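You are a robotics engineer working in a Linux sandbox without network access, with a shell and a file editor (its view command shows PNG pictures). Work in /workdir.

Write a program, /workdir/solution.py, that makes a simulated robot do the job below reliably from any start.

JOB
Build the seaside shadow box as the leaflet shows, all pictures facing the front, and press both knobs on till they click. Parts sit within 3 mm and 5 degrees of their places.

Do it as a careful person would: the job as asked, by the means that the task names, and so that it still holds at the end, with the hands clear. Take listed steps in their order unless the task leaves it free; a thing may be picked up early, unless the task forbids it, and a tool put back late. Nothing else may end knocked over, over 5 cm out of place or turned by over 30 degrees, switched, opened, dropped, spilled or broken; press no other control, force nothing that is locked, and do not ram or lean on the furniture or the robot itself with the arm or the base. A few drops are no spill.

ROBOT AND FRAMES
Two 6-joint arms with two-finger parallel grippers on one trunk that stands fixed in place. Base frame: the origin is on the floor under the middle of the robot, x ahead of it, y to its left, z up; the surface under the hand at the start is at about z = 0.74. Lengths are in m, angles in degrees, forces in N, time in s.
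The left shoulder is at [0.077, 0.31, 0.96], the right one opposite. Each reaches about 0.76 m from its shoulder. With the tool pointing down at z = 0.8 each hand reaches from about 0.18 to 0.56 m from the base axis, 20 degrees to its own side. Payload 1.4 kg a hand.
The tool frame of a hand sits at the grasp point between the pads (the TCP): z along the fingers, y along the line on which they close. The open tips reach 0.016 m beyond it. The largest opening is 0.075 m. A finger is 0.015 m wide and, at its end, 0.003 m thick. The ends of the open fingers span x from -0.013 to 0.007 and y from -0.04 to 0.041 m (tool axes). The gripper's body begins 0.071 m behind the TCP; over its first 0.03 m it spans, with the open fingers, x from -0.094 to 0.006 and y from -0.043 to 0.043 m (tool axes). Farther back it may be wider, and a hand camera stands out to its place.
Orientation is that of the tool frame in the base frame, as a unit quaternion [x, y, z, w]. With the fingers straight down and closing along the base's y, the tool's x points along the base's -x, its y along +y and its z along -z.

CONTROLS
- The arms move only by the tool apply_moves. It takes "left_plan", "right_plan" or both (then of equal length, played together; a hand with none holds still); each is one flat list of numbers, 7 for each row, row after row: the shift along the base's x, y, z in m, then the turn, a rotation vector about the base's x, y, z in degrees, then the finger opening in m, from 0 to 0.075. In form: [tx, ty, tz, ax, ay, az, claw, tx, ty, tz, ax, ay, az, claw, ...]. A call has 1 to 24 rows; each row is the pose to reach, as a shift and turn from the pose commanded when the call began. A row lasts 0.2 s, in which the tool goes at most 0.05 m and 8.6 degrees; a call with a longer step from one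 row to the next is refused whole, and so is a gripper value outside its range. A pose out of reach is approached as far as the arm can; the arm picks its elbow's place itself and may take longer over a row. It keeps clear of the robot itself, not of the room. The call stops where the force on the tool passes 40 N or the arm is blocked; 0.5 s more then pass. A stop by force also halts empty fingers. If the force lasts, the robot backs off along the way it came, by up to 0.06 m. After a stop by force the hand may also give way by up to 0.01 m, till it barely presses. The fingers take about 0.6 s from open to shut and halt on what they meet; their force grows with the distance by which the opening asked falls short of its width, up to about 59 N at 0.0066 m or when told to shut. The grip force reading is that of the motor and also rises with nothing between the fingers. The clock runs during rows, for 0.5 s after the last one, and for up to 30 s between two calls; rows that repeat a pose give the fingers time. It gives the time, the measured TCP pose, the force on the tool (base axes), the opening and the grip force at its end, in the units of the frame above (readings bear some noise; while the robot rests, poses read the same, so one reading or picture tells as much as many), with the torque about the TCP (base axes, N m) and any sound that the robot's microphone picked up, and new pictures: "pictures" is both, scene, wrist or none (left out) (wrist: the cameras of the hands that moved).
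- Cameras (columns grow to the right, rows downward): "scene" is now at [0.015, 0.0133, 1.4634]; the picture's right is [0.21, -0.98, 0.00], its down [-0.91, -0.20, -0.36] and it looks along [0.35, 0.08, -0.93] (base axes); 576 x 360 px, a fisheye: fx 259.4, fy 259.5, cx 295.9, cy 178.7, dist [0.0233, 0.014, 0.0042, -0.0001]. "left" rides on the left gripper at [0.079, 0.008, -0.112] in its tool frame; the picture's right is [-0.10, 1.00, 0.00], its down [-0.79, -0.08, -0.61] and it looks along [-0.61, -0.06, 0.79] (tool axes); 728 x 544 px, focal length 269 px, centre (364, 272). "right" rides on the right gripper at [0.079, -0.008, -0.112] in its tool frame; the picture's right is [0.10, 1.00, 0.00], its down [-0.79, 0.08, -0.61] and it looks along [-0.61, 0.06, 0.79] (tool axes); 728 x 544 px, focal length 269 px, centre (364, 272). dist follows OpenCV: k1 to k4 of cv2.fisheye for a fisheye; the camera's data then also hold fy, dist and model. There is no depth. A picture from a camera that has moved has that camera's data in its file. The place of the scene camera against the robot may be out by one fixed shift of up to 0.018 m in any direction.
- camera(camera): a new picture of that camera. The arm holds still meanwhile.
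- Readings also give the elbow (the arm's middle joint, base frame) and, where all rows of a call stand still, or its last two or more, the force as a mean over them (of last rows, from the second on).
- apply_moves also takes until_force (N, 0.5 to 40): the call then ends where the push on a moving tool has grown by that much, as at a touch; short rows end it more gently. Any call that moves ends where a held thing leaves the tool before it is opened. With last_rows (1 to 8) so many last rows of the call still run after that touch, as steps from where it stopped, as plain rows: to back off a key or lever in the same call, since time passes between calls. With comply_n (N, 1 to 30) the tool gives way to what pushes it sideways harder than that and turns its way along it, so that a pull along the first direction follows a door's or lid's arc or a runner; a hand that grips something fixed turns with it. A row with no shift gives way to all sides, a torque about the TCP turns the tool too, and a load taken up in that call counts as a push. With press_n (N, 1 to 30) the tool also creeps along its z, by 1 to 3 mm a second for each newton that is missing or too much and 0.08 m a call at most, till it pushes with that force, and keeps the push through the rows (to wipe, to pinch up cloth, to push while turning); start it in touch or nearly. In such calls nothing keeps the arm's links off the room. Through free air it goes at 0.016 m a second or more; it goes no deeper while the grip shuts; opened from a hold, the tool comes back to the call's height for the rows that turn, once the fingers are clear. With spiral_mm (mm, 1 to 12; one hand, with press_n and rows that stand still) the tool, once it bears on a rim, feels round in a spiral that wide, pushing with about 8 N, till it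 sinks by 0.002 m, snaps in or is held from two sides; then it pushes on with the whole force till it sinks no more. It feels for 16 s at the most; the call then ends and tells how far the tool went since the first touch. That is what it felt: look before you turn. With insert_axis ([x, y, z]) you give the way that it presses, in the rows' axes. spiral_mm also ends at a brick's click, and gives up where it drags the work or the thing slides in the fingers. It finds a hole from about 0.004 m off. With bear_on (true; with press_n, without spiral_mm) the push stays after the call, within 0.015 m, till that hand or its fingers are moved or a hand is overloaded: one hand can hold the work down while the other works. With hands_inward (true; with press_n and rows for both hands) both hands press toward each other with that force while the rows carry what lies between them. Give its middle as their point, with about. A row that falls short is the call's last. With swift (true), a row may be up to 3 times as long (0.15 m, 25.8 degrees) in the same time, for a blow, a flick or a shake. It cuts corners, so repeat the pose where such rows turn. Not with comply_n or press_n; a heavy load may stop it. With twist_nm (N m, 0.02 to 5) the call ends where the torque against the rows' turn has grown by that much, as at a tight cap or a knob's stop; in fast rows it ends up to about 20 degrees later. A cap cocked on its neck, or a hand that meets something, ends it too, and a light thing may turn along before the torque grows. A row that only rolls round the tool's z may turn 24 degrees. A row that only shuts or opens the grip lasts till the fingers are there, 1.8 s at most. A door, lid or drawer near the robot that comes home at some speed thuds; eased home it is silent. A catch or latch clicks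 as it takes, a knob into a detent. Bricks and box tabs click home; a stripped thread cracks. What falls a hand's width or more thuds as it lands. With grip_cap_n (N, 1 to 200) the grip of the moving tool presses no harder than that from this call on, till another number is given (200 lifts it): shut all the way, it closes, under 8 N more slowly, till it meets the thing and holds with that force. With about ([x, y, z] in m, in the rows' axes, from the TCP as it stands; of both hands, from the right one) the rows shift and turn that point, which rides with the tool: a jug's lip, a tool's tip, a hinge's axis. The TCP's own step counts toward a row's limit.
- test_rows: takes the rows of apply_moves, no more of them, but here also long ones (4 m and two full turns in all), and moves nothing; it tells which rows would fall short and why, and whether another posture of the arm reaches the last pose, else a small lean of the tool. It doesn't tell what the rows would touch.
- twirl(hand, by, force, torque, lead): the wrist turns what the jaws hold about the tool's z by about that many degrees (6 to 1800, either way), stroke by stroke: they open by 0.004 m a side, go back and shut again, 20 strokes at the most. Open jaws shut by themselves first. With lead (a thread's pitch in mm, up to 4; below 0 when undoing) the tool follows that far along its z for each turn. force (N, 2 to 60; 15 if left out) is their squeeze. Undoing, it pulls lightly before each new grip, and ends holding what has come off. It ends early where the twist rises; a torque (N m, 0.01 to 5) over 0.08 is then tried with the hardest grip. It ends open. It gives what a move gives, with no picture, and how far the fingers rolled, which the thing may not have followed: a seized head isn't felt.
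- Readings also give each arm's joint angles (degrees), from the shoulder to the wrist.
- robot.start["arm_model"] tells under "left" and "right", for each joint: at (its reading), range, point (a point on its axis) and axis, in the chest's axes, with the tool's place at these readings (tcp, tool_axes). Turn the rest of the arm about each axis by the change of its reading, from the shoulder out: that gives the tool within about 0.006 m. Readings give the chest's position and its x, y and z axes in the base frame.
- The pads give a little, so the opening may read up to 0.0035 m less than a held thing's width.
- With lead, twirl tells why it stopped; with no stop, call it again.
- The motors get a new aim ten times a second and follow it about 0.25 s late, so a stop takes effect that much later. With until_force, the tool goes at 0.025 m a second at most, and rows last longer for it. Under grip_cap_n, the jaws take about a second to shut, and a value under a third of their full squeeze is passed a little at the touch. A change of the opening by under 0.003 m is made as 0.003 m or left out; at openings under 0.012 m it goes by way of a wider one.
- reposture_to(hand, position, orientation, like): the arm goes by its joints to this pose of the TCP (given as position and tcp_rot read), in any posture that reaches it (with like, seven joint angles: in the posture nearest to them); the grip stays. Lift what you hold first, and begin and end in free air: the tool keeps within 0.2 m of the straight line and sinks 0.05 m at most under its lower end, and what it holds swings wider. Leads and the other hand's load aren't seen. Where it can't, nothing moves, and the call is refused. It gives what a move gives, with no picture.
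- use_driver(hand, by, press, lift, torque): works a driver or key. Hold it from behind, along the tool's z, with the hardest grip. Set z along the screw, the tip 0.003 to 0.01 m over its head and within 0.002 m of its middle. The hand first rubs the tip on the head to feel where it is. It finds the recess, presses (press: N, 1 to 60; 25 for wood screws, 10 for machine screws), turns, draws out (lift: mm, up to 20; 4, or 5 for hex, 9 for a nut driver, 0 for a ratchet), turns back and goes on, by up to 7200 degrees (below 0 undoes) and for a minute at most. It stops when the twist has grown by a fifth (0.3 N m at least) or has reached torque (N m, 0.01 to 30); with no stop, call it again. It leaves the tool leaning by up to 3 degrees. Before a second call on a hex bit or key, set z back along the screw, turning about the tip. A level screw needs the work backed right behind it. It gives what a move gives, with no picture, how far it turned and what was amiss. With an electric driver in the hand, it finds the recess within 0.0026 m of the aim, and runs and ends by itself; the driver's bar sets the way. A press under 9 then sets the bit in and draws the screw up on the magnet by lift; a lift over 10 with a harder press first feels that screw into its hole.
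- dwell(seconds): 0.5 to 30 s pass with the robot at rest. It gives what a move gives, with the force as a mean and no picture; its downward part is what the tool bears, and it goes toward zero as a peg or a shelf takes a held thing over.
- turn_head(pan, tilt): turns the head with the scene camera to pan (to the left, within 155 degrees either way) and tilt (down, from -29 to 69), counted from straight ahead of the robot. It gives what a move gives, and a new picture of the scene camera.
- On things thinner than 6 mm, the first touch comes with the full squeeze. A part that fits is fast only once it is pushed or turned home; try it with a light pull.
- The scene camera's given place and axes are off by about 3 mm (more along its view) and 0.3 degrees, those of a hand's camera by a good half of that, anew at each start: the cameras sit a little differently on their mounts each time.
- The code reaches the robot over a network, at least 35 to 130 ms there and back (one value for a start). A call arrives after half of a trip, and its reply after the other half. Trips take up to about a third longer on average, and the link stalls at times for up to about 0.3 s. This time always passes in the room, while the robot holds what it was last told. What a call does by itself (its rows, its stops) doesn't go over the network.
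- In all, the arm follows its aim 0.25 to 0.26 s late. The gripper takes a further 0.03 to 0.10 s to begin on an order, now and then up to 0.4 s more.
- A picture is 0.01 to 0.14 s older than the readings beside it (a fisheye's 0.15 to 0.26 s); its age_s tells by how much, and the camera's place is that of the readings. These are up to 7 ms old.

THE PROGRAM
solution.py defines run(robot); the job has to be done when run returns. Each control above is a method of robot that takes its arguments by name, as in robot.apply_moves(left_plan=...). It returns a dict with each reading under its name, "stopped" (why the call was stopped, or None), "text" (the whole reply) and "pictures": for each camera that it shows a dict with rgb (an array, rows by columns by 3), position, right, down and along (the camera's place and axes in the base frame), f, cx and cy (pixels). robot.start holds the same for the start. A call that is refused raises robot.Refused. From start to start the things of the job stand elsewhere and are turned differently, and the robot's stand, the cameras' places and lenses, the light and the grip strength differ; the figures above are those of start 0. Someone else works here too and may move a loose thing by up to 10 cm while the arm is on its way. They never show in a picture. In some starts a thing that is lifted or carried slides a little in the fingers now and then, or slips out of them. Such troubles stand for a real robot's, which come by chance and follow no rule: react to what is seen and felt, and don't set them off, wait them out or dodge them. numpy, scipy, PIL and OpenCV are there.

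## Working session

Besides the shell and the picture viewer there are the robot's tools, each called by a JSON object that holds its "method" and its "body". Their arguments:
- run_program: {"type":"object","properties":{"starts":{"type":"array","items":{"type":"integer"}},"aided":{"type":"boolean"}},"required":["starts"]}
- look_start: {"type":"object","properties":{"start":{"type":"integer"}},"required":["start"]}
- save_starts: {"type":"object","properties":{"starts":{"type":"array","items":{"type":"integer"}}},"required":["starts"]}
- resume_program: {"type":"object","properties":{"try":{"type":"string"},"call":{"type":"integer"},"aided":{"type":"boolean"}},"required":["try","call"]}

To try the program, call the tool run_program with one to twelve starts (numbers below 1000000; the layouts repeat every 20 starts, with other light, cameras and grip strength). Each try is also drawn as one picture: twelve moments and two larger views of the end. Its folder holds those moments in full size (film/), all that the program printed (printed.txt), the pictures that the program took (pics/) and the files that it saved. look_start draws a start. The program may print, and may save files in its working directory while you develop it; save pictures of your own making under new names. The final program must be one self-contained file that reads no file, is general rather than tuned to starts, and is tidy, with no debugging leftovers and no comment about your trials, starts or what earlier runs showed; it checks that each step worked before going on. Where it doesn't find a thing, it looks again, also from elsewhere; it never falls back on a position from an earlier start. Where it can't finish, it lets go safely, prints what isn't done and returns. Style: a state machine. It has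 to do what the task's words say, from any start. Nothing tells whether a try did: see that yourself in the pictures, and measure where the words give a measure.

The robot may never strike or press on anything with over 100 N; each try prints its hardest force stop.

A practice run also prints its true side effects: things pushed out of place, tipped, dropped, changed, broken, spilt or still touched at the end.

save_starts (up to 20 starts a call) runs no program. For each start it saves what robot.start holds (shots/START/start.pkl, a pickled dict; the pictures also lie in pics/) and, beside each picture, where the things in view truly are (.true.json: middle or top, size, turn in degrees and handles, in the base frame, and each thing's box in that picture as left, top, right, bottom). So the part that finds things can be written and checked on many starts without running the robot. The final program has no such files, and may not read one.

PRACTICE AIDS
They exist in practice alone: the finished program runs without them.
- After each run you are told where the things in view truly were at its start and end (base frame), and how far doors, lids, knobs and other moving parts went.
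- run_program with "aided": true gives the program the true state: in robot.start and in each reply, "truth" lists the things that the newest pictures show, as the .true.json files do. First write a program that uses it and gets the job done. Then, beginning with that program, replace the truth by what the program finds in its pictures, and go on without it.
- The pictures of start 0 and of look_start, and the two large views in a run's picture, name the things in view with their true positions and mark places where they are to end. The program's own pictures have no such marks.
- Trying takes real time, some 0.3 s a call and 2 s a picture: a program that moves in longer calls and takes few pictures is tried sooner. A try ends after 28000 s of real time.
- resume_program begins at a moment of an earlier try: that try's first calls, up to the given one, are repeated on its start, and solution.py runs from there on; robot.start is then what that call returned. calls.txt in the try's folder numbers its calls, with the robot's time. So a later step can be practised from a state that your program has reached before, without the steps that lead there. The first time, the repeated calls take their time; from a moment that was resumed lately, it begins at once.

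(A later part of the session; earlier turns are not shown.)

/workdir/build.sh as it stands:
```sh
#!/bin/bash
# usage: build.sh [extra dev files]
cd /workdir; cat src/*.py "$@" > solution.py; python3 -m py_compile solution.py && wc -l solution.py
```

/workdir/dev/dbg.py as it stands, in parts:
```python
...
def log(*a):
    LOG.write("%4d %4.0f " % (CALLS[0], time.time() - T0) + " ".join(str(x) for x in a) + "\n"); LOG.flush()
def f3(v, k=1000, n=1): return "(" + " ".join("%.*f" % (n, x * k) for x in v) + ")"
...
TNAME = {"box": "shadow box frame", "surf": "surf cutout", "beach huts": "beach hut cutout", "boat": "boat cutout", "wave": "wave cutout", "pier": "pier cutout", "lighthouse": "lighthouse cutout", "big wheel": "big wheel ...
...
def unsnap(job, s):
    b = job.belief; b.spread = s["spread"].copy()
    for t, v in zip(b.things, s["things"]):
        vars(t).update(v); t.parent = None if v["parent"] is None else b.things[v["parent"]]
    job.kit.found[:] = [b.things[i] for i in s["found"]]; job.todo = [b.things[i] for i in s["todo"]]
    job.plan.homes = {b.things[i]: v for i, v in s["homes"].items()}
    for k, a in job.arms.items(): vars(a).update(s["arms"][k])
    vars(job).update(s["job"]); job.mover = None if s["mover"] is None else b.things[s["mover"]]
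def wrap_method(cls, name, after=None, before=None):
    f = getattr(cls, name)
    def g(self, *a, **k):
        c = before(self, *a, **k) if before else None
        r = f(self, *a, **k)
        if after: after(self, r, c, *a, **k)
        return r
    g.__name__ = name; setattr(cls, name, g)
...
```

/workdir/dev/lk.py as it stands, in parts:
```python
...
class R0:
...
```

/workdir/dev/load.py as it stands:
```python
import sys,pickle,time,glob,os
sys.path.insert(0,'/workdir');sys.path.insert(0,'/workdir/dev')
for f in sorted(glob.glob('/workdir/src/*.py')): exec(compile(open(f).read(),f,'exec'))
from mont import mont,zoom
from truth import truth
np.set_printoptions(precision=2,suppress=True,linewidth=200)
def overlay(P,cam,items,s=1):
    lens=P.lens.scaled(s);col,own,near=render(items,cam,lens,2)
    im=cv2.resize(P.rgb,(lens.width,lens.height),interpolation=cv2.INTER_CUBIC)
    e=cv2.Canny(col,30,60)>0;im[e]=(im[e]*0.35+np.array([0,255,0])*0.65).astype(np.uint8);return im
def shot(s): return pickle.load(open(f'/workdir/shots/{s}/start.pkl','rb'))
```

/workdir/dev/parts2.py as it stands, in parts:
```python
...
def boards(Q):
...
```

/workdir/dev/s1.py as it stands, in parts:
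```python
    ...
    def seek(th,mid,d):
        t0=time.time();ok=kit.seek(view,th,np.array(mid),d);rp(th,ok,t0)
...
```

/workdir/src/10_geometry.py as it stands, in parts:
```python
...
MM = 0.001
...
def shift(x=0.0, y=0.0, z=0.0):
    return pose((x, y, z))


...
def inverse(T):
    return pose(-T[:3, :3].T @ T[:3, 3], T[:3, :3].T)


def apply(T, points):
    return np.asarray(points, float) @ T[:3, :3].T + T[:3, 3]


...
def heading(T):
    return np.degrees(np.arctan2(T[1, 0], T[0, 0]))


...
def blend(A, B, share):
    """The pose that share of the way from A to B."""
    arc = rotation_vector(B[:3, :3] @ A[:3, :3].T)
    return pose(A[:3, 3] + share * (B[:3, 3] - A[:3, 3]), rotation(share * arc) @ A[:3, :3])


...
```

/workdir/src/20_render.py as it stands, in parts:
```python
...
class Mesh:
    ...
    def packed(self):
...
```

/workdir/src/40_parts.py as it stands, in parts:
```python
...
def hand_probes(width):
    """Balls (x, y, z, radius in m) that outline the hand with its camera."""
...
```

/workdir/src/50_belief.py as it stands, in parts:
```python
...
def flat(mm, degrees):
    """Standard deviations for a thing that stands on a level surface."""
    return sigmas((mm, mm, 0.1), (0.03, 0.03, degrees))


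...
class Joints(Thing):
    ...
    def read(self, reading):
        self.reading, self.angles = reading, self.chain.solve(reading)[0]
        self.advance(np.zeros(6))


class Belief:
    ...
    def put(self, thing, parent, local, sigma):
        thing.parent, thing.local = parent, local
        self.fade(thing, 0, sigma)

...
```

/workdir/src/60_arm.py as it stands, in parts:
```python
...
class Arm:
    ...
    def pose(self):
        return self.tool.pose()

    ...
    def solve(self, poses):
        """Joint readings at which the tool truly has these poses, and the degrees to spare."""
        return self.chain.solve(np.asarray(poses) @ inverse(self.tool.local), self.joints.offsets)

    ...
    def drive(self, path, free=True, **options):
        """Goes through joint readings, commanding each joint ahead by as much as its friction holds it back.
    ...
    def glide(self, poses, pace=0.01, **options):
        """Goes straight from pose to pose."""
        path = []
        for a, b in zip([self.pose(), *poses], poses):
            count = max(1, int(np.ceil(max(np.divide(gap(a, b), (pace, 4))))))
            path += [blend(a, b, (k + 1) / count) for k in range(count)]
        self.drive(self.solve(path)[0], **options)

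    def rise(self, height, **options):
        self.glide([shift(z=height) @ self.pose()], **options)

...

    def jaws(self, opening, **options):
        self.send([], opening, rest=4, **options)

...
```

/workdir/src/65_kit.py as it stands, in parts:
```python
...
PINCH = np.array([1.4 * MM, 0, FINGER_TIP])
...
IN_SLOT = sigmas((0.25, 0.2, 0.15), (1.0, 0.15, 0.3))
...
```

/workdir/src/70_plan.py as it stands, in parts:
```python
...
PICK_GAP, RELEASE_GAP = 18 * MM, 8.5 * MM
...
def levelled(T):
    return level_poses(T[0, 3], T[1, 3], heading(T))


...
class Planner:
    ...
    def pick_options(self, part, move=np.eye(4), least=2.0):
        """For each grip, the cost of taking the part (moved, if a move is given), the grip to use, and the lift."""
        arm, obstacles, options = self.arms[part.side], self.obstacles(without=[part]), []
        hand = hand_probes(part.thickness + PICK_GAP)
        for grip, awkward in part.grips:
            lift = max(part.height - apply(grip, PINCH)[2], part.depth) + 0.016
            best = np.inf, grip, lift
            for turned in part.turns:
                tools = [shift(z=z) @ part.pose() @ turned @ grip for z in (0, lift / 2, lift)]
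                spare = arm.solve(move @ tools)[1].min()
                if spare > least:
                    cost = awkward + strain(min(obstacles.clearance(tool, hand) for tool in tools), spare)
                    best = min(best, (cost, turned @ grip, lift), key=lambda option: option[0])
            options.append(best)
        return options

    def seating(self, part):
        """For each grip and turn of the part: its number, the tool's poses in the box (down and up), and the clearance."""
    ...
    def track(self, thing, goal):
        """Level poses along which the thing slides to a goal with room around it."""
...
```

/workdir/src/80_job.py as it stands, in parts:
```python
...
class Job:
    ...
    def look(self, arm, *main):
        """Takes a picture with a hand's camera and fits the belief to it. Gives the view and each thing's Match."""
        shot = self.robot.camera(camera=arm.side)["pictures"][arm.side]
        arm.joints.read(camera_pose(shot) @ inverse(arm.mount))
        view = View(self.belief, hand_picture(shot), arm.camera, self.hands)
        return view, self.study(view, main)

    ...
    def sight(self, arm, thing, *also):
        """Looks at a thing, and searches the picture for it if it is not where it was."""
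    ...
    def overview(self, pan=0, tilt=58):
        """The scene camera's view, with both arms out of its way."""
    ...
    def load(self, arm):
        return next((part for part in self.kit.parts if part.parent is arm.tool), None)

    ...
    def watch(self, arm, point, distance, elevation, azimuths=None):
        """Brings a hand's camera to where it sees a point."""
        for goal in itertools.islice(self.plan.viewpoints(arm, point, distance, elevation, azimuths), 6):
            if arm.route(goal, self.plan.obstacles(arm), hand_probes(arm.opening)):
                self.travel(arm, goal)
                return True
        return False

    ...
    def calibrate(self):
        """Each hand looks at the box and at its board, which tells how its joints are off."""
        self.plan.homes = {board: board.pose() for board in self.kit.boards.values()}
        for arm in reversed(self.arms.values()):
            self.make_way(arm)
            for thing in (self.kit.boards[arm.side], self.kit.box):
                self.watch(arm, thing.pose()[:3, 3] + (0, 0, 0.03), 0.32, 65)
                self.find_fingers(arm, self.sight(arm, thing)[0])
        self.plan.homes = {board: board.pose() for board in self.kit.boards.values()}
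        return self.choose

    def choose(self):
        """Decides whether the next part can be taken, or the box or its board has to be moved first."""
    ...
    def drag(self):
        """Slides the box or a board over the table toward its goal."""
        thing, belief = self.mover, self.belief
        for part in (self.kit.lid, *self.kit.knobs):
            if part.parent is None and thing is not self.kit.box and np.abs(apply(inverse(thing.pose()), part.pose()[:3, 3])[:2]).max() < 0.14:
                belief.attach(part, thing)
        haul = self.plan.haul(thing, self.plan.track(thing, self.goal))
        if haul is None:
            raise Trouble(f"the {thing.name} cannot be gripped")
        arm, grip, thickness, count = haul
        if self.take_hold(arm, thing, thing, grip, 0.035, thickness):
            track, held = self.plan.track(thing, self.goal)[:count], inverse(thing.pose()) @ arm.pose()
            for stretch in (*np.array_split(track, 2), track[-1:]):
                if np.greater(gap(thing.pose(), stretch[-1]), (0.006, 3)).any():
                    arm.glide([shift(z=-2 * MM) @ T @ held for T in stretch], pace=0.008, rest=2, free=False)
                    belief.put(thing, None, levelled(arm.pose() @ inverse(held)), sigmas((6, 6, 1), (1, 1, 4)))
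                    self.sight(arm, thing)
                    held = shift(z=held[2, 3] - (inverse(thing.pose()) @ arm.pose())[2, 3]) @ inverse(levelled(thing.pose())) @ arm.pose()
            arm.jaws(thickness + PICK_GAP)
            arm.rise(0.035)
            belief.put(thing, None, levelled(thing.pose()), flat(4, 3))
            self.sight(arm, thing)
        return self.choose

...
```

View /workdir/v/a.png

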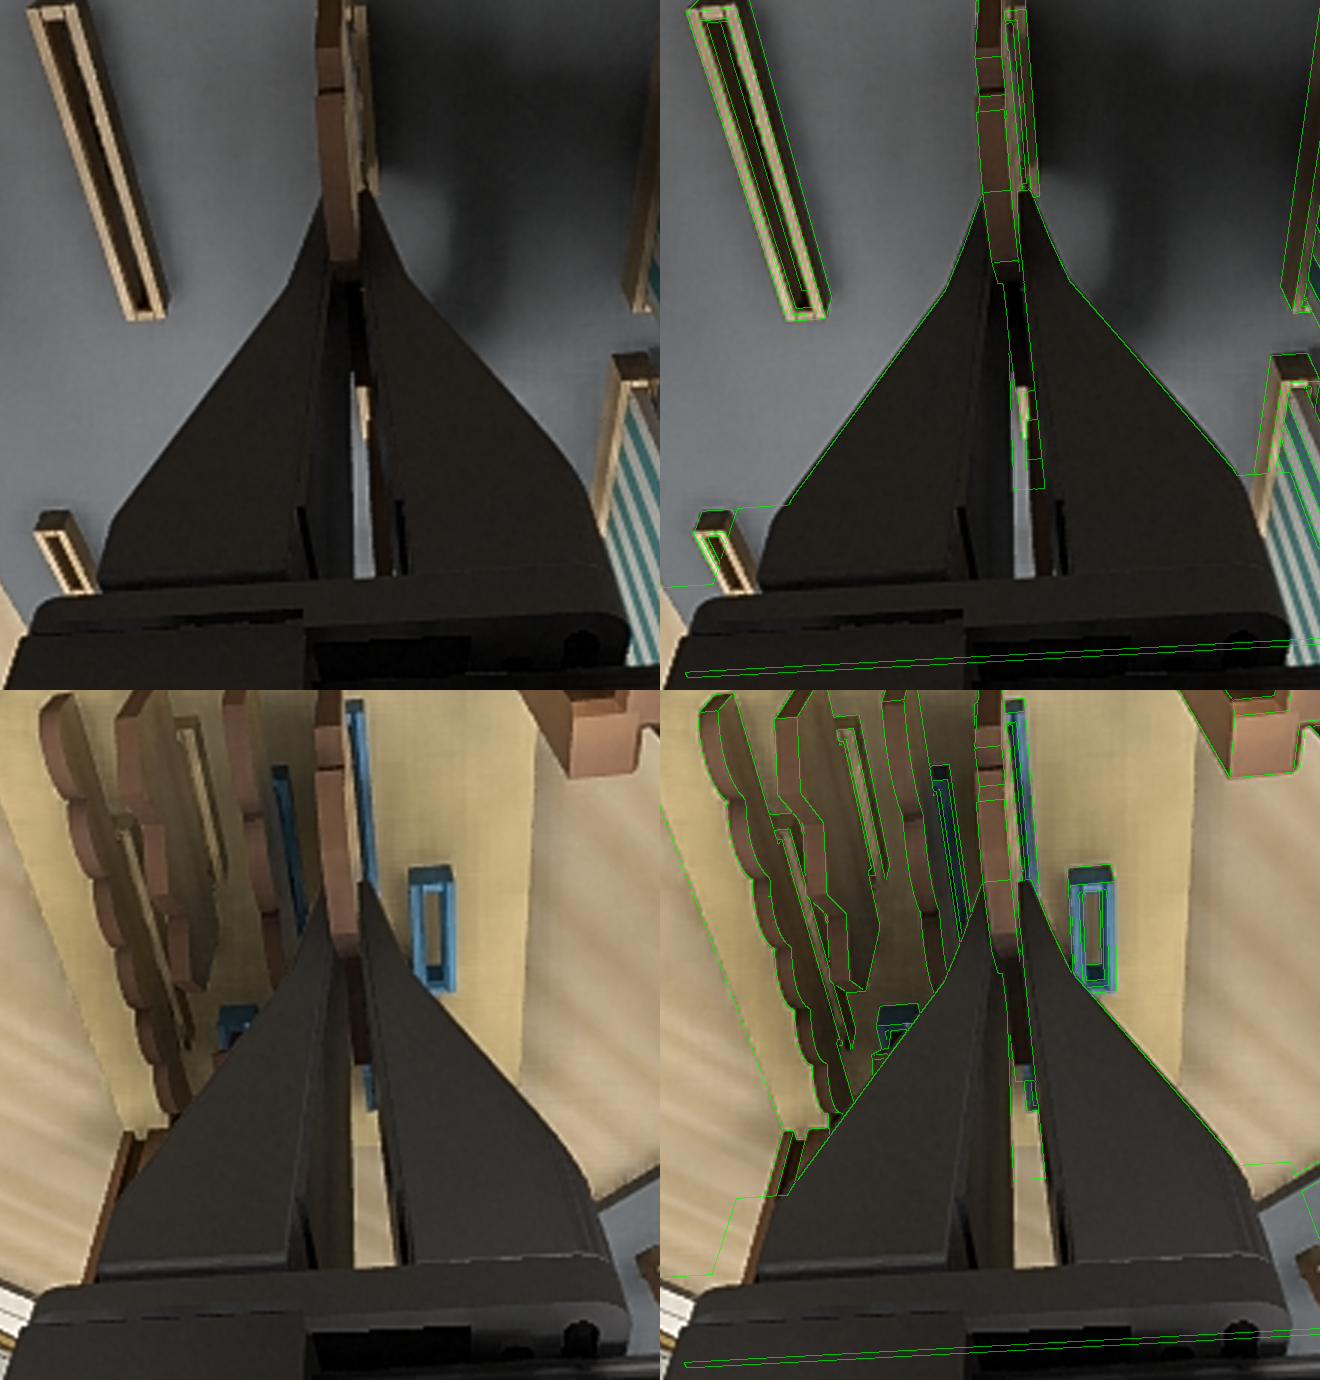

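```bash
cd /workdir && python3 - <<'E'
import re
p='src/80_job.py';s=open(p).read()
a=s.index("            track, held = self.plan.track(thing, self.goal)[:count]");b=s.index("        return self.choose\n\n    def pick")
s=s[:a]+'''            track, held = self.plan.track(thing, self.goal)[:count], inverse(thing.pose()) @ arm.pose()
            arm.glide([shift(z=-2 * MM) @ T @ held for T in track], pace=0.008, rest=2, free=False)
            lag = blend(np.eye(4), track[-1] @ inverse(levelled(arm.pose() @ inverse(held))), 0.8)
            if arm.solve(lag @ track[-1] @ held)[1] > 1:
                arm.glide([shift(z=-2 * MM) @ lag @ track[-1] @ held], pace=0.004, rest=2, free=False)
            arm.relax()
            belief.put(thing, None, levelled(arm.pose() @ inverse(held)), flat(6, 4))
            arm.jaws(thickness + PICK_GAP)
            arm.rise(0.035)
            self.sight(arm, thing)
'''+s[b:]
open(p,'w').write(s)
p='src/60_arm.py';s=open(p).read()
s=s.replace('''    def jaws(self''','''    def relax(self):
        """Stops pushing: the joints are commanded to where they are."""
        self.drive([self.joints.angles], free=False, pace=0.008)

    def jaws(self''')
open(p,'w').write(s)
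E
cat > dev/cheat.py <<'E'


# ---- data gathering with the truth (not part of the final program) ----
def truth_of(thing):
    c = [t for t in TRUTH.get("now", []) if t["name"] == TNAME.get(thing.name, thing.name)]
    if not c: return None
    k = thing.mesh.packed().corners; p = apply(thing.pose(), (k.min(0) + k.max(0)) / 2)
    t = min(c, key=lambda t: np.linalg.norm(p - t["centre"]))
    return t, p - t["centre"]
def post_load(job, r, c, arm, thing):
    part = job.load(arm)
    if thing is job.kit.box and truth_of(part) and truth_of(thing):
        e = truth_of(part)[1] - truth_of(thing)[1]
        if e[2] > 0.0022:
            log("SLIDE", part.name, f3(e), truth_of(part)[0]["tilt"]); part.local = inverse(arm.pose()) @ shift(z=-e[2]) @ part.pose()
wrap_method(Job, "check_load", post_load)
def recover(job):
    part = job.todo[0]; arm = job.arms[part.side]; last = STATES[-1]["state"]
    log("RECOVER after", last, part.name)
    if part.parent is arm.tool and arm.width > part.thickness - 3.6 * MM:
        if job.troubles > 3: return None
        arm.rise(0.02); return job.carry
    if part.parent is arm.tool or last == "release":
        arm.jaws(part.thickness + RELEASE_GAP); job.belief.put(part, job.kit.box, part.seat, IN_SLOT); job.todo.pop(0)
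        arm.rise(0.03); job.watch(arm, job.kit.box.pose()[:3, 3] + (0, 0, 0.03), 0.3, 65); job.look(arm, job.kit.box)
        log("SKIPPED", part.name, truth_of(part)); job.overview(); log("  overview", truth_of(part))
        return job.choose
    for a in job.arms.values():
        if a.opening == 0: a.jaws(a.width + 0.015); a.rise(0.035)
    view = job.overview()
    for t in (job.kit.box, *job.kit.boards.values(), *[p for p in (job.kit.lid, *job.kit.knobs) if p in job.todo]):
        job.kit.seek(view, t, t.pose()[:3, 3], 0.13)
    return job.choose
Job.recover = recover
E
./build.sh dev/dbg.py dev/cheat.py && timeout 550 python3 dev/mock.py 1 && grep "STATE drag\|END\|TROUBLE" /tmp/mock/log.txt | cut -c1-150
```

```text
2119 solution.py
Trouble: there is no place for the box at which the sky goes in
left: 5 real 33 s
  16    7 STATE drag surf box (0.531 -0.135) -22 -> (0.440 -0.060) 0
 215   25 STATE drag left side panel cutout board (0.493 0.177) -92 -> (0.473 0.177) -92
 266   29 STATE drag right side panel box (0.441 -0.065) -0 -> (0.440 -0.100) 90
 326   33 TROUBLE there is no place for the box at which the sky goes in
 326   33 END todo ['sky', 'pane', 'top frame', 'front knob', 'back knob']
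```

```bash
cd /workdir && cat dev/pl.py; tail -12 /tmp/mock/log.txt | cut -c1-200; cat > /tmp/t.py <<'E'
exec(open('/workdir/dev/lk.py').read().split("if __name__")[0])
S=pickle.load(open('/tmp/mock/snaps.pkl','rb'));st=dict(S['start']);st['pictures']=shot(1)['pictures']
job=Job(R0(st));unsnap(job,S['states'][-2]);p=job.todo[0];print(p.name,S['states'][-2]['state'])
o=job.plan.pick_options(p)
ok={n for n,_,_ in job.plan.seating(p)}
for n,((g,a),x) in enumerate(zip(p.grips,o)): print(n,"x%.0f lean%.0f yaw%.0f" % (apply(g, PINCH)[0] * 1000, np.degrees(np.arcsin(g[2, 0])), heading(g)),round(float(x[0]),1),n in ok)
E
python3 /tmp/t.py
```

```text
exec(open('/workdir/dev/load.py').read())
class R: pass
def setup(s):
    rb=R();rb.start=shot(s);belief=Belief();arms={k:Arm(rb,belief,k) for k in('left','right')};kit=Kit(belief)
    T={}
    for t in truth(s):T.setdefault(t['name'],[]).append(t)
    def lp(t,z=0.74): return shift(t['centre'][0],t['centre'][1],z)@turn('z',t['yaw'])
    kit.box.local=lp(T['shadow box frame'][0])
    kit.boards['left'].local=lp(T['big wheel cutout'][0])@at(-15,-10);kit.boards['right'].local=lp(T['sky panel'][0])@at(30,-115)
    kit.lid.local=lp(T['top frame'][0],T['top frame'][0]['centre'][2]-0.014)
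    for k,t in zip(kit.knobs,T['corner knob']):k.local=lp(t,0.747)
    b=kit.box.local;mid=(kit.boards['left'].local+kit.boards['right'].local)/2
    kit.leaflet.local=shift(max(mid[0,3]+0.18,b[0,3]+0.11),mid[1,3],0.74)@turn('z',-90)
    kit.found=[kit.box,kit.leaflet,*kit.boards.values(),kit.lid,*kit.knobs]
    pl=Planner(kit,arms);pl.homes={b:b.pose() for b in kit.boards.values()}
    for a,sg in zip(arms.values(),(1,-1)):
        g=shift(0.186,0.48*sg,0.99)@turn('z',55*sg)@DOWN;a.joints.read(g)
    return kit,arms,pl
def fmt(T): return '(%.2f,%.2f,%.0f)'%(T[0,3],T[1,3],heading(T))
def drag(pl,thing,goal):
    for k in range(4):
        tr=pl.track(thing,goal);h=pl.haul(thing,tr)
        if not h: print(' NOHAUL',end='');return
        print(' [%s %s t%.0f n%d room%.0f]'%(thing.name[:3],h[0].side[0],h[2]*1000,h[3],pl.floor(thing).clearance(thing,tr).min()*1000),end='')
        thing.local=tr[h[3]-1]
        if h[3]==len(tr):break
    print('->'+fmt(thing.local),end='')
if __name__=='__main__':
  cache=None
  for s in map(int,sys.argv[1].split(',')):
    t0=time.time();kit,arms,pl=setup(s);print('==',s,fmt(kit.box.local),end=' ')
    for i,part in enumerate(kit.parts):
        for it in range(4):
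            o=pl.pick_options(part)
            if np.isinf(min(x[0] for x in o)):
                if part.board is None: print(' NOPICK',part.name);break
                g=pl.board_goal(part.board,[p for p in kit.parts[i:] if p.board is part.board]);print(' pull%.0f'%(gap(g,part.board.local)[0]*1000),end='')
                for p in (kit.lid,*kit.knobs):
                    if part.side=='right':kit.belief.attach(p,part.board)
                drag(pl,part.board,g);continue
            g=pl.grip_for(part,o)
            if g:break
            goal=pl.box_goal(kit.parts[i:],[x[0] for x in o])
            if goal is None: print(' NOGOAL',part.name,end='');break
            drag(pl,kit.box,goal)
        if isinstance(g,tuple):
            G=g[0];c=pl.seat_option(part,inverse(G))
            print(' %s(%.0f,%.0f,h%.0f,c%.0f)'%(part.name[:3],apply(G,PINCH)[0]*1000,np.degrees(np.arcsin(G[2,0])),c[2]*1000,c[0]),end='')
        else: print(' FAIL',part.name,end='')
        part.parent,part.local=kit.box,part.seat
    print(' %.0fs'%(time.time()-t0))
 320   32    down (-0.2 0.9 20.8)(-0.5 0.2 -0.1) F(0.3 -0.5 0.2) T(0.04 0.00 0.00)
 321   32    down (-0.1 0.8 3.6)(-0.0 0.8 0.3) F(0.3 -0.5 0.2) T(0.04 0.00 0.00)
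 322   32    down (-0.3 0.5 -3.6)(0.2 1.2 -0.1) F(0.3 -0.5 0.2) T(0.04 0.00 0.00)
 323   33   look#74 box 500:0.98 d4.6 (0.1 0.0 0.0)(0.0 -0.0 0.0)  | right side panel 112:0.31 d2.4 (-0.0 -0.0 0.0)(-0.0 -0.0 -0.0)  
 323   33   lower True (-0.3 0.4 -3.6)(0.1 1.2 -0.1)
 323   33 STATE release right side panel 
 324   33   jaws 12.5 (0.0 0.0 -0.0)(-0.0 -0.0 -0.0) F(0.3 -0.5 0.2) T(0.04 0.00 0.00)
 325   33   glide (-0.7 0.1 -2.4)(0.1 0.2 -0.0) w12.5 F(0.3 -0.5 0.2) T(0.04 0.00 0.00)
 326   33   look#75 box 500:1.00 d3.1 (0.0 0.0 -0.0)(-0.0 -0.0 0.0)  | right side panel 429:1.00 d5.2 (-0.0 0.1 0.1)(0.0 -0.0 0.0)  
 326   33 TROUBLE there is no place for the box at which the sky goes in
 326   33 STATE recover sky 
 326   33 END todo ['sky', 'pane', 'top frame', 'front knob', 'back knob']
sky choose
0 x0 lean0 yaw180 inf True
1 x0 lean0 yaw-0 inf True
2 x0 lean15 yaw180 inf True
3 x0 lean15 yaw-0 inf True
4 x0 lean-15 yaw180 inf True
5 x0 lean-15 yaw-0 inf True
6 x0 lean30 yaw180 inf True
7 x0 lean30 yaw-0 inf True
8 x0 lean-30 yaw180 inf True
9 x0 lean-30 yaw-0 inf True
10 x0 lean45 yaw180 inf False
11 x0 lean45 yaw-0 7.9 False
12 x0 lean-45 yaw180 inf True
13 x0 lean-45 yaw-0 inf True
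14 x25 lean0 yaw180 inf True
15 x25 lean0 yaw-0 inf True
16 x25 lean15 yaw180 inf True
17 x25 lean15 yaw-0 inf True
18 x25 lean-15 yaw180 inf True
19 x25 lean-15 yaw-0 inf True
20 x25 lean30 yaw180 inf False
21 x25 lean30 yaw-0 inf True
22 x25 lean-30 yaw180 inf True
23 x25 lean-30 yaw-0 inf True
24 x25 lean45 yaw180 inf False
25 x25 lean-45 yaw180 inf True
26 x25 lean-45 yaw-0 inf True
27 x-25 lean0 yaw180 inf True
28 x-25 lean0 yaw-0 inf True
29 x-25 lean15 yaw180 inf True
30 x-25 lean15 yaw-0 inf True
31 x-25 lean-15 yaw180 inf True
32 x-25 lean-15 yaw-0 inf True
33 x-25 lean30 yaw180 inf False
34 x-25 lean30 yaw-0 inf False
35 x-25 lean-30 yaw180 inf True
36 x-25 lean-30 yaw-0 inf True
37 x-25 lean45 yaw-0 inf False
38 x-25 lean-45 yaw180 inf True
39 x-25 lean-45 yaw-0 inf True
```

```bash
cd /workdir && python3 - <<'E'
p='src/70_plan.py';s=open(p).read()
s=s.replace('''        hand = hand_probes(part.thickness + PICK_GAP)
        for grip, awkward in part.grips:
''','''        hand, usable = hand_probes(part.thickness + PICK_GAP), {option[0] for option in self.seating(part)}
        for number, (grip, awkward) in enumerate(part.grips):
''').replace('''            for turned in part.turns:
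                tools = [shift(z=z) @ part.pose()''','''            for turned in part.turns * (number in usable):
                tools = [shift(z=z) @ part.pose()''')
open(p,'w').write(s)
E
./build.sh dev/dbg.py dev/cheat.py && timeout 550 python3 dev/mock.py 1 && grep "STATE drag\|END\|TROUBLE" /tmp/mock/log.txt | cut -c1-150; nproc
```

```text
2119 solution.py
left: 0 real 54 s
  16    7 STATE drag surf box (0.531 -0.135) -22 -> (0.440 -0.060) 0
 215   28 STATE drag left side panel cutout board (0.493 0.177) -92 -> (0.473 0.177) -92
 266   33 STATE drag right side panel box (0.441 -0.065) -0 -> (0.420 -0.100) 90
 327   37 STATE drag sky panel board (0.488 -0.437) -83 -> (0.469 -0.439) -83
 506   54 END todo []
2
```

{"method": "run_program", "body": {"starts": [0,1,2,3,4,5,6,7], "aided": true}}

```text
start 0: the program ran to its end; ended at 958 s after 611 calls; force stops 0; side effects: sb knob0 is still touched; picture: runs/013_start0/film.png
truly, at the start (base frame, m): shadow box frame middle [0.357, -0.117, 0.8], turned 119.0 degrees; surf cutout middle [0.278, 0.306, 0.76], turned -92.0 degrees; beach hut cutout middle [0.274, 0.159, 0.77], turned -92.0 degrees; boat cutout middle [0.329, 0.157, 0.778], turned -92.0 degrees; wave cutout middle [0.333, 0.304, 0.765], turned -92.0 degrees; pier cutout middle [0.394, 0.315, 0.778], turned -92.0 degrees; lighthouse cutout middle [0.389, 0.145, 0.791], turned -92.0 degrees; big wheel cutout middle [0.391, 0.225, 0.791], turned -92.0 degrees; striped side panel middle [0.468, 0.304, 0.792], turned -92.0 degrees; striped side panel middle [0.465, 0.172, 0.792], turned -92.0 degrees; sky panel middle [0.501, -0.369, 0.792], turned -91.0 degrees; clear pane middle [0.446, -0.368, 0.792], turned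 -91.0 degrees; top frame middle [0.303, -0.344, 0.77], turned 141.0 degrees; corner knob middle [0.301, -0.481, 0.756], turned 65.0 degrees; corner knob middle [0.463, -0.497, 0.756], turned 167.0 degrees; cutout board middle [0.382, 0.241, 0.75], turned -92.0 degrees
truly, at the end (base frame, m): shadow box frame middle [0.349, -0.043, 0.814], turned 50.0 degrees; surf cutout middle [0.372, -0.06, 0.773], turned 50.0 degrees; beach hut cutout middle [0.337, -0.078, 0.785], turned 50.0 degrees; boat cutout middle [0.386, -0.023, 0.796], turned 50.0 degrees; wave cutout middle [0.345, -0.038, 0.786], turned 50.0 degrees; pier cutout middle [0.314, -0.054, 0.801], turned 50.0 degrees; lighthouse cutout middle [0.366, 0.005, 0.816], turned 50.0 degrees; big wheel cutout middle [0.326, -0.018, 0.818], turned 50.0 degrees; striped side panel middle [0.402, 0.021, 0.815], turned -40.0 degrees; striped side panel middle [0.296, -0.105, 0.81], turned -40.0 degrees; sky panel middle [0.307, -0.008, 0.824], turned 50.0 degrees; clear pane middle [0.392, -0.078, 0.8], turned 50.0 degrees; top frame middle [0.358, -0.052, 0.871], turned -130.0 degrees; corner knob middle [0.368, 0.043, 0.886], turned 174.0 degrees; corner knob middle [0.347, -0.148, 0.857], turned 39.0 degrees; cutout board middle [0.381, 0.241, 0.75], turned -91.0 degrees
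Trouble: the right arm was stopped: stopped in row 7 (right hand): the arm was blocked; the commanded pose is now the measured one
Trouble: the box is not in sight
Trouble: the box is not in sight
Trouble: the box is not in sight
left: 1 real 1198 s

start 1: the program ran to its end; ended at 778 s after 543 calls; force stops 0; side effects: sb side1 is still touched; picture: runs/013_start1/film.png
truly, at the start (base frame, m): shadow box frame middle [0.527, -0.14, 0.8], turned -23.0 degrees; surf cutout middle [0.389, 0.238, 0.76], turned -92.0 degrees; beach hut cutout middle [0.384, 0.091, 0.77], turned -92.0 degrees; boat cutout middle [0.439, 0.09, 0.778], turned -92.0 degrees; wave cutout middle [0.444, 0.237, 0.765], turned -92.0 degrees; pier cutout middle [0.504, 0.248, 0.778], turned -92.0 degrees; lighthouse cutout middle [0.499, 0.078, 0.791], turned -92.0 degrees; big wheel cutout middle [0.502, 0.158, 0.791], turned -92.0 degrees; striped side panel middle [0.579, 0.236, 0.792], turned -92.0 degrees; striped side panel middle [0.575, 0.104, 0.792], turned -92.0 degrees; sky panel middle [0.594, -0.396, 0.792], turned -83.0 degrees; clear pane middle [0.539, -0.402, 0.792], turned -83.0 degrees; top frame middle [0.409, -0.392, 0.769], turned -29.0 degrees; corner knob middle [0.411, -0.553, 0.756], turned -83.0 degrees; corner knob middle [0.459, -0.538, 0.756], turned 110.0 degrees; panel board middle [0.483, -0.439, 0.75], turned -83.0 degrees
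truly, at the end (base frame, m): shadow box frame middle [0.498, -0.071, 0.848], turned -13.0 degrees; surf cutout middle [0.487, -0.103, 0.812], turned -13.0 degrees; beach hut cutout middle [0.457, -0.078, 0.827], turned -13.0 degrees; boat cutout middle [0.529, -0.097, 0.828], turned -13.0 degrees; wave cutout middle [0.496, -0.068, 0.82], turned -13.0 degrees; pier cutout middle [0.47, -0.045, 0.837], turned -13.0 degrees; lighthouse cutout middle [0.548, -0.064, 0.843], turned -13.0 degrees; big wheel cutout middle [0.509, -0.039, 0.848], turned -13.0 degrees; striped side panel middle [0.579, 0.236, 0.792], turned -92.0 degrees; striped side panel middle [0.421, -0.058, 0.911], turned -104.0 degrees; sky panel middle [0.594, -0.396, 0.792], turned -83.0 degrees; clear pane middle [0.539, -0.402, 0.792], turned -83.0 degrees; top frame middle [0.409, -0.392, 0.769], turned -29.0 degrees; corner knob middle [0.411, -0.553, 0.756], turned -83.0 degrees; corner knob middle [0.459, -0.538, 0.756], turned 110.0 degrees; cutout board middle [0.492, 0.173, 0.75], turned -92.0 degrees
Trouble: the wave does not go in
Trouble: the box is not in sight
Trouble: the box is not in sight
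Trouble: the box is not in sight
left: 7 real 1041 s

start 2: the program ran to its end; ended at 632 s after 455 calls; force stops 0; side effects: sb side0 is still touched; picture: runs/013_start2/film.png
truly, at the start (base frame, m): shadow box frame middle [0.378, -0.082, 0.8], turned -69.0 degrees; surf cutout middle [0.231, 0.247, 0.76], turned -88.0 degrees; beach hut cutout middle [0.236, 0.1, 0.77], turned -88.0 degrees; boat cutout middle [0.291, 0.102, 0.778], turned -88.0 degrees; wave cutout middle [0.286, 0.249, 0.765], turned -88.0 degrees; pier cutout middle [0.346, 0.264, 0.778], turned -88.0 degrees; lighthouse cutout middle [0.351, 0.094, 0.791], turned -88.0 degrees; big wheel cutout middle [0.349, 0.174, 0.791], turned -88.0 degrees; striped side panel middle [0.421, 0.257, 0.792], turned -88.0 degrees; striped side panel middle [0.425, 0.125, 0.792], turned -88.0 degrees; sky panel middle [0.456, -0.392, 0.792], turned -92.0 degrees; clear pane middle [0.401, -0.39, 0.792], turned -92.0 degrees; top frame middle [0.294, -0.301, 0.761], turned -179.0 degrees; corner knob middle [0.309, -0.524, 0.756], turned -21.0 degrees; corner knob middle [0.417, -0.527, 0.756], turned -94.0 degrees; cutout board middle [0.338, 0.188, 0.75], turned -88.0 degrees
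truly, at the end (base frame, m): shadow box frame middle [0.333, -0.076, 0.896], turned -1.0 degrees; surf cutout middle [0.333, -0.112, 0.862], turned -1.0 degrees; beach hut cutout middle [0.296, -0.093, 0.871], turned -1.0 degrees; boat cutout middle [0.371, -0.096, 0.881], turned -1.0 degrees; wave cutout middle [0.333, -0.075, 0.867], turned -1.0 degrees; pier cutout middle [0.302, -0.058, 0.879], turned -1.0 degrees; lighthouse cutout middle [0.381, -0.06, 0.894], turned -1.0 degrees; big wheel cutout middle [0.337, -0.043, 0.893], turned -1.0 degrees; striped side panel middle [0.415, -0.078, 0.923], turned -91.0 degrees; striped side panel middle [0.25, -0.074, 0.892], turned -91.0 degrees; sky panel middle [0.456, -0.392, 0.792], turned -92.0 degrees; clear pane middle [0.401, -0.39, 0.792], turned -92.0 degrees; top frame middle [0.294, -0.301, 0.761], turned -179.0 degrees; corner knob middle [0.309, -0.524, 0.756], turned -21.0 degrees; corner knob middle [0.417, -0.527, 0.756], turned -94.0 degrees; shadow box leaflet middle [0.628, -0.105, 0.873], turned -88.0 degrees
Trouble: the box is not in sight
Trouble: the box is not in sight
Trouble: the box is not in sight
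Trouble: the box is not in sight
left: 6 real 798 s

start 3: the program ran to its end; ended at 240 s after 157 calls; force stops 0; side effects: sb boat is still touched; picture: runs/013_start3/film.png
truly, at the start (base frame, m): shadow box frame middle [0.444, -0.122, 0.8], turned -64.0 degrees; surf cutout middle [0.292, 0.251, 0.76], turned -89.0 degrees; beach hut cutout middle [0.295, 0.104, 0.77], turned -89.0 degrees; boat cutout middle [0.35, 0.105, 0.778], turned -89.0 degrees; wave cutout middle [0.347, 0.252, 0.765], turned -89.0 degrees; pier cutout middle [0.407, 0.266, 0.778], turned -89.0 degrees; lighthouse cutout middle [0.41, 0.096, 0.791], turned -89.0 degrees; big wheel cutout middle [0.409, 0.176, 0.791], turned -89.0 degrees; striped side panel middle [0.482, 0.259, 0.792], turned -89.0 degrees; striped side panel middle [0.485, 0.127, 0.792], turned -89.0 degrees; sky panel middle [0.474, -0.415, 0.792], turned -92.0 degrees; clear pane middle [0.419, -0.413, 0.792], turned -92.0 degrees; top frame middle [0.26, -0.4, 0.768], turned -23.0 degrees; corner knob middle [0.297, -0.55, 0.756], turned 101.0 degrees; corner knob middle [0.349, -0.563, 0.756], turned 125.0 degrees; panel board middle [0.358, -0.441, 0.75], turned -92.0 degrees
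truly, at the end (base frame, m): shadow box frame middle [0.444, -0.122, 0.8], turned -64.0 degrees; surf cutout middle [0.411, -0.139, 0.766], turned -64.0 degrees; beach hut cutout middle [0.413, -0.097, 0.776], turned -64.0 degrees; boat cutout middle [0.433, -0.139, 0.915], turned -64.0 degrees; pier cutout middle [0.407, 0.266, 0.778], turned -89.0 degrees; lighthouse cutout middle [0.41, 0.096, 0.791], turned -89.0 degrees; striped side panel middle [0.482, 0.259, 0.792], turned -89.0 degrees; sky panel middle [0.474, -0.415, 0.792], turned -92.0 degrees; clear pane middle [0.419, -0.413, 0.792], turned -92.0 degrees; top frame middle [0.26, -0.4, 0.768], turned -23.0 degrees; corner knob middle [0.297, -0.55, 0.756], turned 101.0 degrees; corner knob middle [0.349, -0.563, 0.756], turned 125.0 degrees; shadow box leaflet middle [0.689, -0.052, 0.873], turned -99.0 degrees; panel board middle [0.358, -0.441, 0.75], turned -92.0 degrees; cutout board middle [0.398, 0.191, 0.75], turned -89.0 degrees; red tape gun middle [0.399, -0.778, 0.769], turned 0.0 degrees
Trouble: the boat cannot be brought to its seat
Trouble: the boat cannot be brought to its seat
Trouble: the boat cannot be brought to its seat
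Trouble: the boat cannot be brought to its seat
left: 12 real 262 s

start 4: the program ran to its end; ended at 811 s after 609 calls; force stops 0; side effects: sb sky is still touched; picture: runs/013_start4/film.png
truly, at the start (base frame, m): shadow box frame middle [0.462, 0.087, 0.8], turned -83.0 degrees; surf cutout middle [0.344, 0.413, 0.76], turned -91.0 degrees; beach hut cutout middle [0.341, 0.266, 0.77], turned -91.0 degrees; boat cutout middle [0.396, 0.265, 0.778], turned -91.0 degrees; wave cutout middle [0.399, 0.412, 0.765], turned -91.0 degrees; pier cutout middle [0.46, 0.423, 0.778], turned -91.0 degrees; lighthouse cutout middle [0.456, 0.253, 0.791], turned -91.0 degrees; big wheel cutout middle [0.458, 0.333, 0.791], turned -91.0 degrees; striped side panel middle [0.534, 0.413, 0.792], turned -91.0 degrees; striped side panel middle [0.532, 0.281, 0.792], turned -91.0 degrees; sky panel middle [0.52, -0.203, 0.792], turned -91.0 degrees; clear pane middle [0.465, -0.201, 0.792], turned -91.0 degrees; top frame middle [0.298, -0.136, 0.764], turned -105.0 degrees; corner knob middle [0.318, -0.333, 0.756], turned -91.0 degrees; corner knob middle [0.383, -0.335, 0.756], turned -91.0 degrees; panel board middle [0.405, -0.23, 0.75], turned -91.0 degrees
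truly, at the end (base frame, m): shadow box frame middle [0.372, 0.063, 0.876], turned -94.0 degrees; surf cutout middle [0.337, 0.064, 0.841], turned -94.0 degrees; beach hut cutout middle [0.358, 0.099, 0.85], turned -94.0 degrees; boat cutout middle [0.355, 0.025, 0.861], turned -94.0 degrees; wave cutout middle [0.374, 0.062, 0.848], turned -94.0 degrees; pier cutout middle [0.393, 0.092, 0.86], turned -94.0 degrees; lighthouse cutout middle [0.387, 0.013, 0.875], turned -94.0 degrees; big wheel cutout middle [0.405, 0.056, 0.874], turned -94.0 degrees; striped side panel middle [0.366, -0.019, 0.877], turned 176.0 degrees; striped side panel middle [0.378, 0.145, 0.872], turned -4.0 degrees; sky panel middle [0.427, 0.06, 0.918], turned -94.0 degrees; clear pane middle [0.465, -0.201, 0.792], turned -91.0 degrees; top frame middle [0.298, -0.136, 0.764], turned -105.0 degrees; shadow box leaflet middle [0.709, 0.15, 0.873], turned -90.0 degrees; panel board middle [0.405, -0.23, 0.75], turned -91.0 degrees; cutout board middle [0.447, 0.349, 0.75], turned -91.0 degrees
Trouble: the sky does not go in
Trouble: the box is not in sight
Trouble: the box is not in sight
Trouble: the box is not in sight
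left: 5 real 1117 s

start 5: the program ran to its end; ended at 830 s after 502 calls; force stops 0; side effects: none; picture: runs/013_start5/film.png
truly, at the start (base frame, m): shadow box frame middle [0.423, -0.071, 0.8], turned 174.0 degrees; surf cutout middle [0.278, 0.316, 0.76], turned -91.0 degrees; beach hut cutout middle [0.277, 0.169, 0.77], turned -91.0 degrees; boat cutout middle [0.332, 0.168, 0.778], turned -91.0 degrees; wave cutout middle [0.333, 0.315, 0.765], turned -91.0 degrees; pier cutout middle [0.394, 0.328, 0.778], turned -91.0 degrees; lighthouse cutout middle [0.392, 0.158, 0.791], turned -91.0 degrees; big wheel cutout middle [0.393, 0.238, 0.791], turned -91.0 degrees; striped side panel middle [0.468, 0.318, 0.792], turned -91.0 degrees; striped side panel middle [0.467, 0.186, 0.792], turned -91.0 degrees; sky panel middle [0.501, -0.283, 0.792], turned -84.0 degrees; clear pane middle [0.447, -0.288, 0.792], turned -84.0 degrees; top frame middle [0.251, -0.322, 0.763], turned 96.0 degrees; corner knob middle [0.305, -0.455, 0.756], turned -33.0 degrees; corner knob middle [0.38, -0.431, 0.756], turned -84.0 degrees; cutout board middle [0.383, 0.253, 0.75], turned -91.0 degrees
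truly, at the end (base frame, m): shadow box frame middle [0.357, -0.041, 0.8], turned -120.0 degrees; surf cutout middle [0.326, -0.023, 0.766], turned -120.0 degrees; beach hut cutout middle [0.36, -0.002, 0.776], turned -121.0 degrees; boat cutout middle [0.323, -0.065, 0.784], turned -120.0 degrees; wave cutout middle [0.358, -0.042, 0.771], turned -120.0 degrees; pier cutout middle [0.39, -0.023, 0.784], turned -121.0 degrees; lighthouse cutout middle [0.35, -0.093, 0.797], turned -120.0 degrees; big wheel cutout middle [0.384, -0.061, 0.797], turned -120.0 degrees; striped side panel middle [0.316, -0.112, 0.798], turned 150.0 degrees; striped side panel middle [0.398, 0.03, 0.798], turned -31.0 degrees; sky panel middle [0.406, -0.069, 0.798], turned -120.0 degrees; clear pane middle [0.309, -0.013, 0.798], turned -121.0 degrees; top frame middle [0.357, -0.04, 0.858], turned -120.0 degrees; corner knob middle [0.363, -0.138, 0.859], turned -123.0 degrees; corner knob middle [0.351, 0.056, 0.859], turned 36.0 degrees; panel board middle [0.39, -0.324, 0.75], turned -84.0 degrees
left: 0 real 1049 s

start 6: the program ran to its end; ended at 1075 s after 778 calls; force stops 0; side effects: sb sky is still touched; picture: runs/013_start6/film.png
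truly, at the start (base frame, m): shadow box frame middle [0.512, -0.172, 0.8], turned 33.0 degrees; surf cutout middle [0.377, 0.203, 0.76], turned -88.0 degrees; beach hut cutout middle [0.383, 0.057, 0.77], turned -88.0 degrees; boat cutout middle [0.438, 0.059, 0.778], turned -88.0 degrees; wave cutout middle [0.432, 0.206, 0.765], turned -88.0 degrees; pier cutout middle [0.491, 0.221, 0.778], turned -88.0 degrees; lighthouse cutout middle [0.498, 0.051, 0.791], turned -88.0 degrees; big wheel cutout middle [0.495, 0.131, 0.791], turned -88.0 degrees; striped side panel middle [0.567, 0.215, 0.792], turned -88.0 degrees; striped side panel middle [0.572, 0.083, 0.792], turned -88.0 degrees; sky panel middle [0.584, -0.405, 0.792], turned -88.0 degrees; clear pane middle [0.529, -0.407, 0.792], turned -88.0 degrees; top frame middle [0.38, -0.391, 0.766], turned -177.0 degrees; corner knob middle [0.395, -0.567, 0.756], turned 34.0 degrees; corner knob middle [0.437, -0.558, 0.756], turned 23.0 degrees; panel board middle [0.47, -0.439, 0.75], turned -88.0 degrees
truly, at the end (base frame, m): shadow box frame middle [0.429, -0.135, 0.8], turned 89.0 degrees; surf cutout middle [0.465, -0.136, 0.766], turned 89.0 degrees; beach hut cutout middle [0.445, -0.171, 0.776], turned 89.0 degrees; boat cutout middle [0.444, -0.097, 0.784], turned 89.0 degrees; wave cutout middle [0.428, -0.135, 0.771], turned 89.0 degrees; pier cutout middle [0.409, -0.166, 0.784], turned 89.0 degrees; lighthouse cutout middle [0.412, -0.087, 0.797], turned 89.0 degrees; big wheel cutout middle [0.395, -0.13, 0.797], turned 89.0 degrees; striped side panel middle [0.431, -0.052, 0.798], turned -1.0 degrees; striped side panel middle [0.426, -0.217, 0.798], turned -2.0 degrees; sky panel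 middle [0.372, -0.151, 0.897], turned 89.0 degrees; clear pane middle [0.529, -0.407, 0.792], turned -88.0 degrees; top frame middle [0.38, -0.391, 0.766], turned -177.0 degrees; corner knob middle [0.395, -0.567, 0.756], turned 34.0 degrees; cutout board middle [0.485, 0.146, 0.75], turned -88.0 degrees; panel board middle [0.47, -0.439, 0.75], turned -88.0 degrees
Trouble: the cutout board is not in sight
Trouble: the left side panel does not go in
Trouble: the sky does not go in
Trouble: the sky does not go in
left: 5 real 1342 s

start 7: the program ran to its end; ended at 904 s after 607 calls; force stops 0; side effects: none; picture: runs/013_start7/film.png
truly, at the start (base frame, m): shadow box frame middle [0.385, -0.056, 0.8], turned 139.0 degrees; surf cutout middle [0.233, 0.314, 0.76], turned -87.0 degrees; beach hut cutout middle [0.24, 0.167, 0.77], turned -87.0 degrees; boat cutout middle [0.295, 0.17, 0.778], turned -87.0 degrees; wave cutout middle [0.288, 0.317, 0.765], turned -87.0 degrees; pier cutout middle [0.347, 0.332, 0.778], turned -87.0 degrees; lighthouse cutout middle [0.355, 0.163, 0.791], turned -87.0 degrees; big wheel cutout middle [0.351, 0.243, 0.791], turned -87.0 degrees; striped side panel middle [0.422, 0.327, 0.792], turned -87.0 degrees; striped side panel middle [0.429, 0.195, 0.792], turned -87.0 degrees; sky panel middle [0.433, -0.336, 0.792], turned -83.0 degrees; clear pane middle [0.379, -0.343, 0.792], turned -83.0 degrees; top frame middle [0.238, -0.275, 0.761], turned 172.0 degrees; corner knob middle [0.277, -0.491, 0.756], turned -63.0 degrees; corner knob middle [0.315, -0.487, 0.756], turned -83.0 degrees; cutout board middle [0.341, 0.257, 0.75], turned -87.0 degrees
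truly, at the end (base frame, m): shadow box frame middle [0.324, -0.057, 0.8], turned 47.0 degrees; surf cutout middle [0.35, -0.082, 0.766], turned 47.0 degrees; beach hut cutout middle [0.311, -0.095, 0.776], turned 46.0 degrees; boat cutout middle [0.362, -0.041, 0.784], turned 46.0 degrees; wave cutout middle [0.323, -0.056, 0.771], turned 46.0 degrees; pier cutout middle [0.288, -0.067, 0.784], turned 47.0 degrees; lighthouse cutout middle [0.342, -0.007, 0.797], turned 46.0 degrees; big wheel cutout middle [0.3, -0.028, 0.797], turned 47.0 degrees; striped side panel middle [0.381, 0.003, 0.798], turned 137.0 degrees; striped side panel middle [0.268, -0.117, 0.798], turned -44.0 degrees; sky panel middle [0.283, -0.018, 0.798], turned 47.0 degrees; clear pane middle [0.365, -0.096, 0.798], turned 47.0 degrees; top frame middle [0.324, -0.057, 0.858], turned -133.0 degrees; corner knob middle [0.34, 0.039, 0.859], turned -138.0 degrees; corner knob middle [0.308, -0.153, 0.859], turned -38.0 degrees; panel board middle [0.323, -0.38, 0.75], turned -83.0 degrees
left: 0 real 1154 s
```

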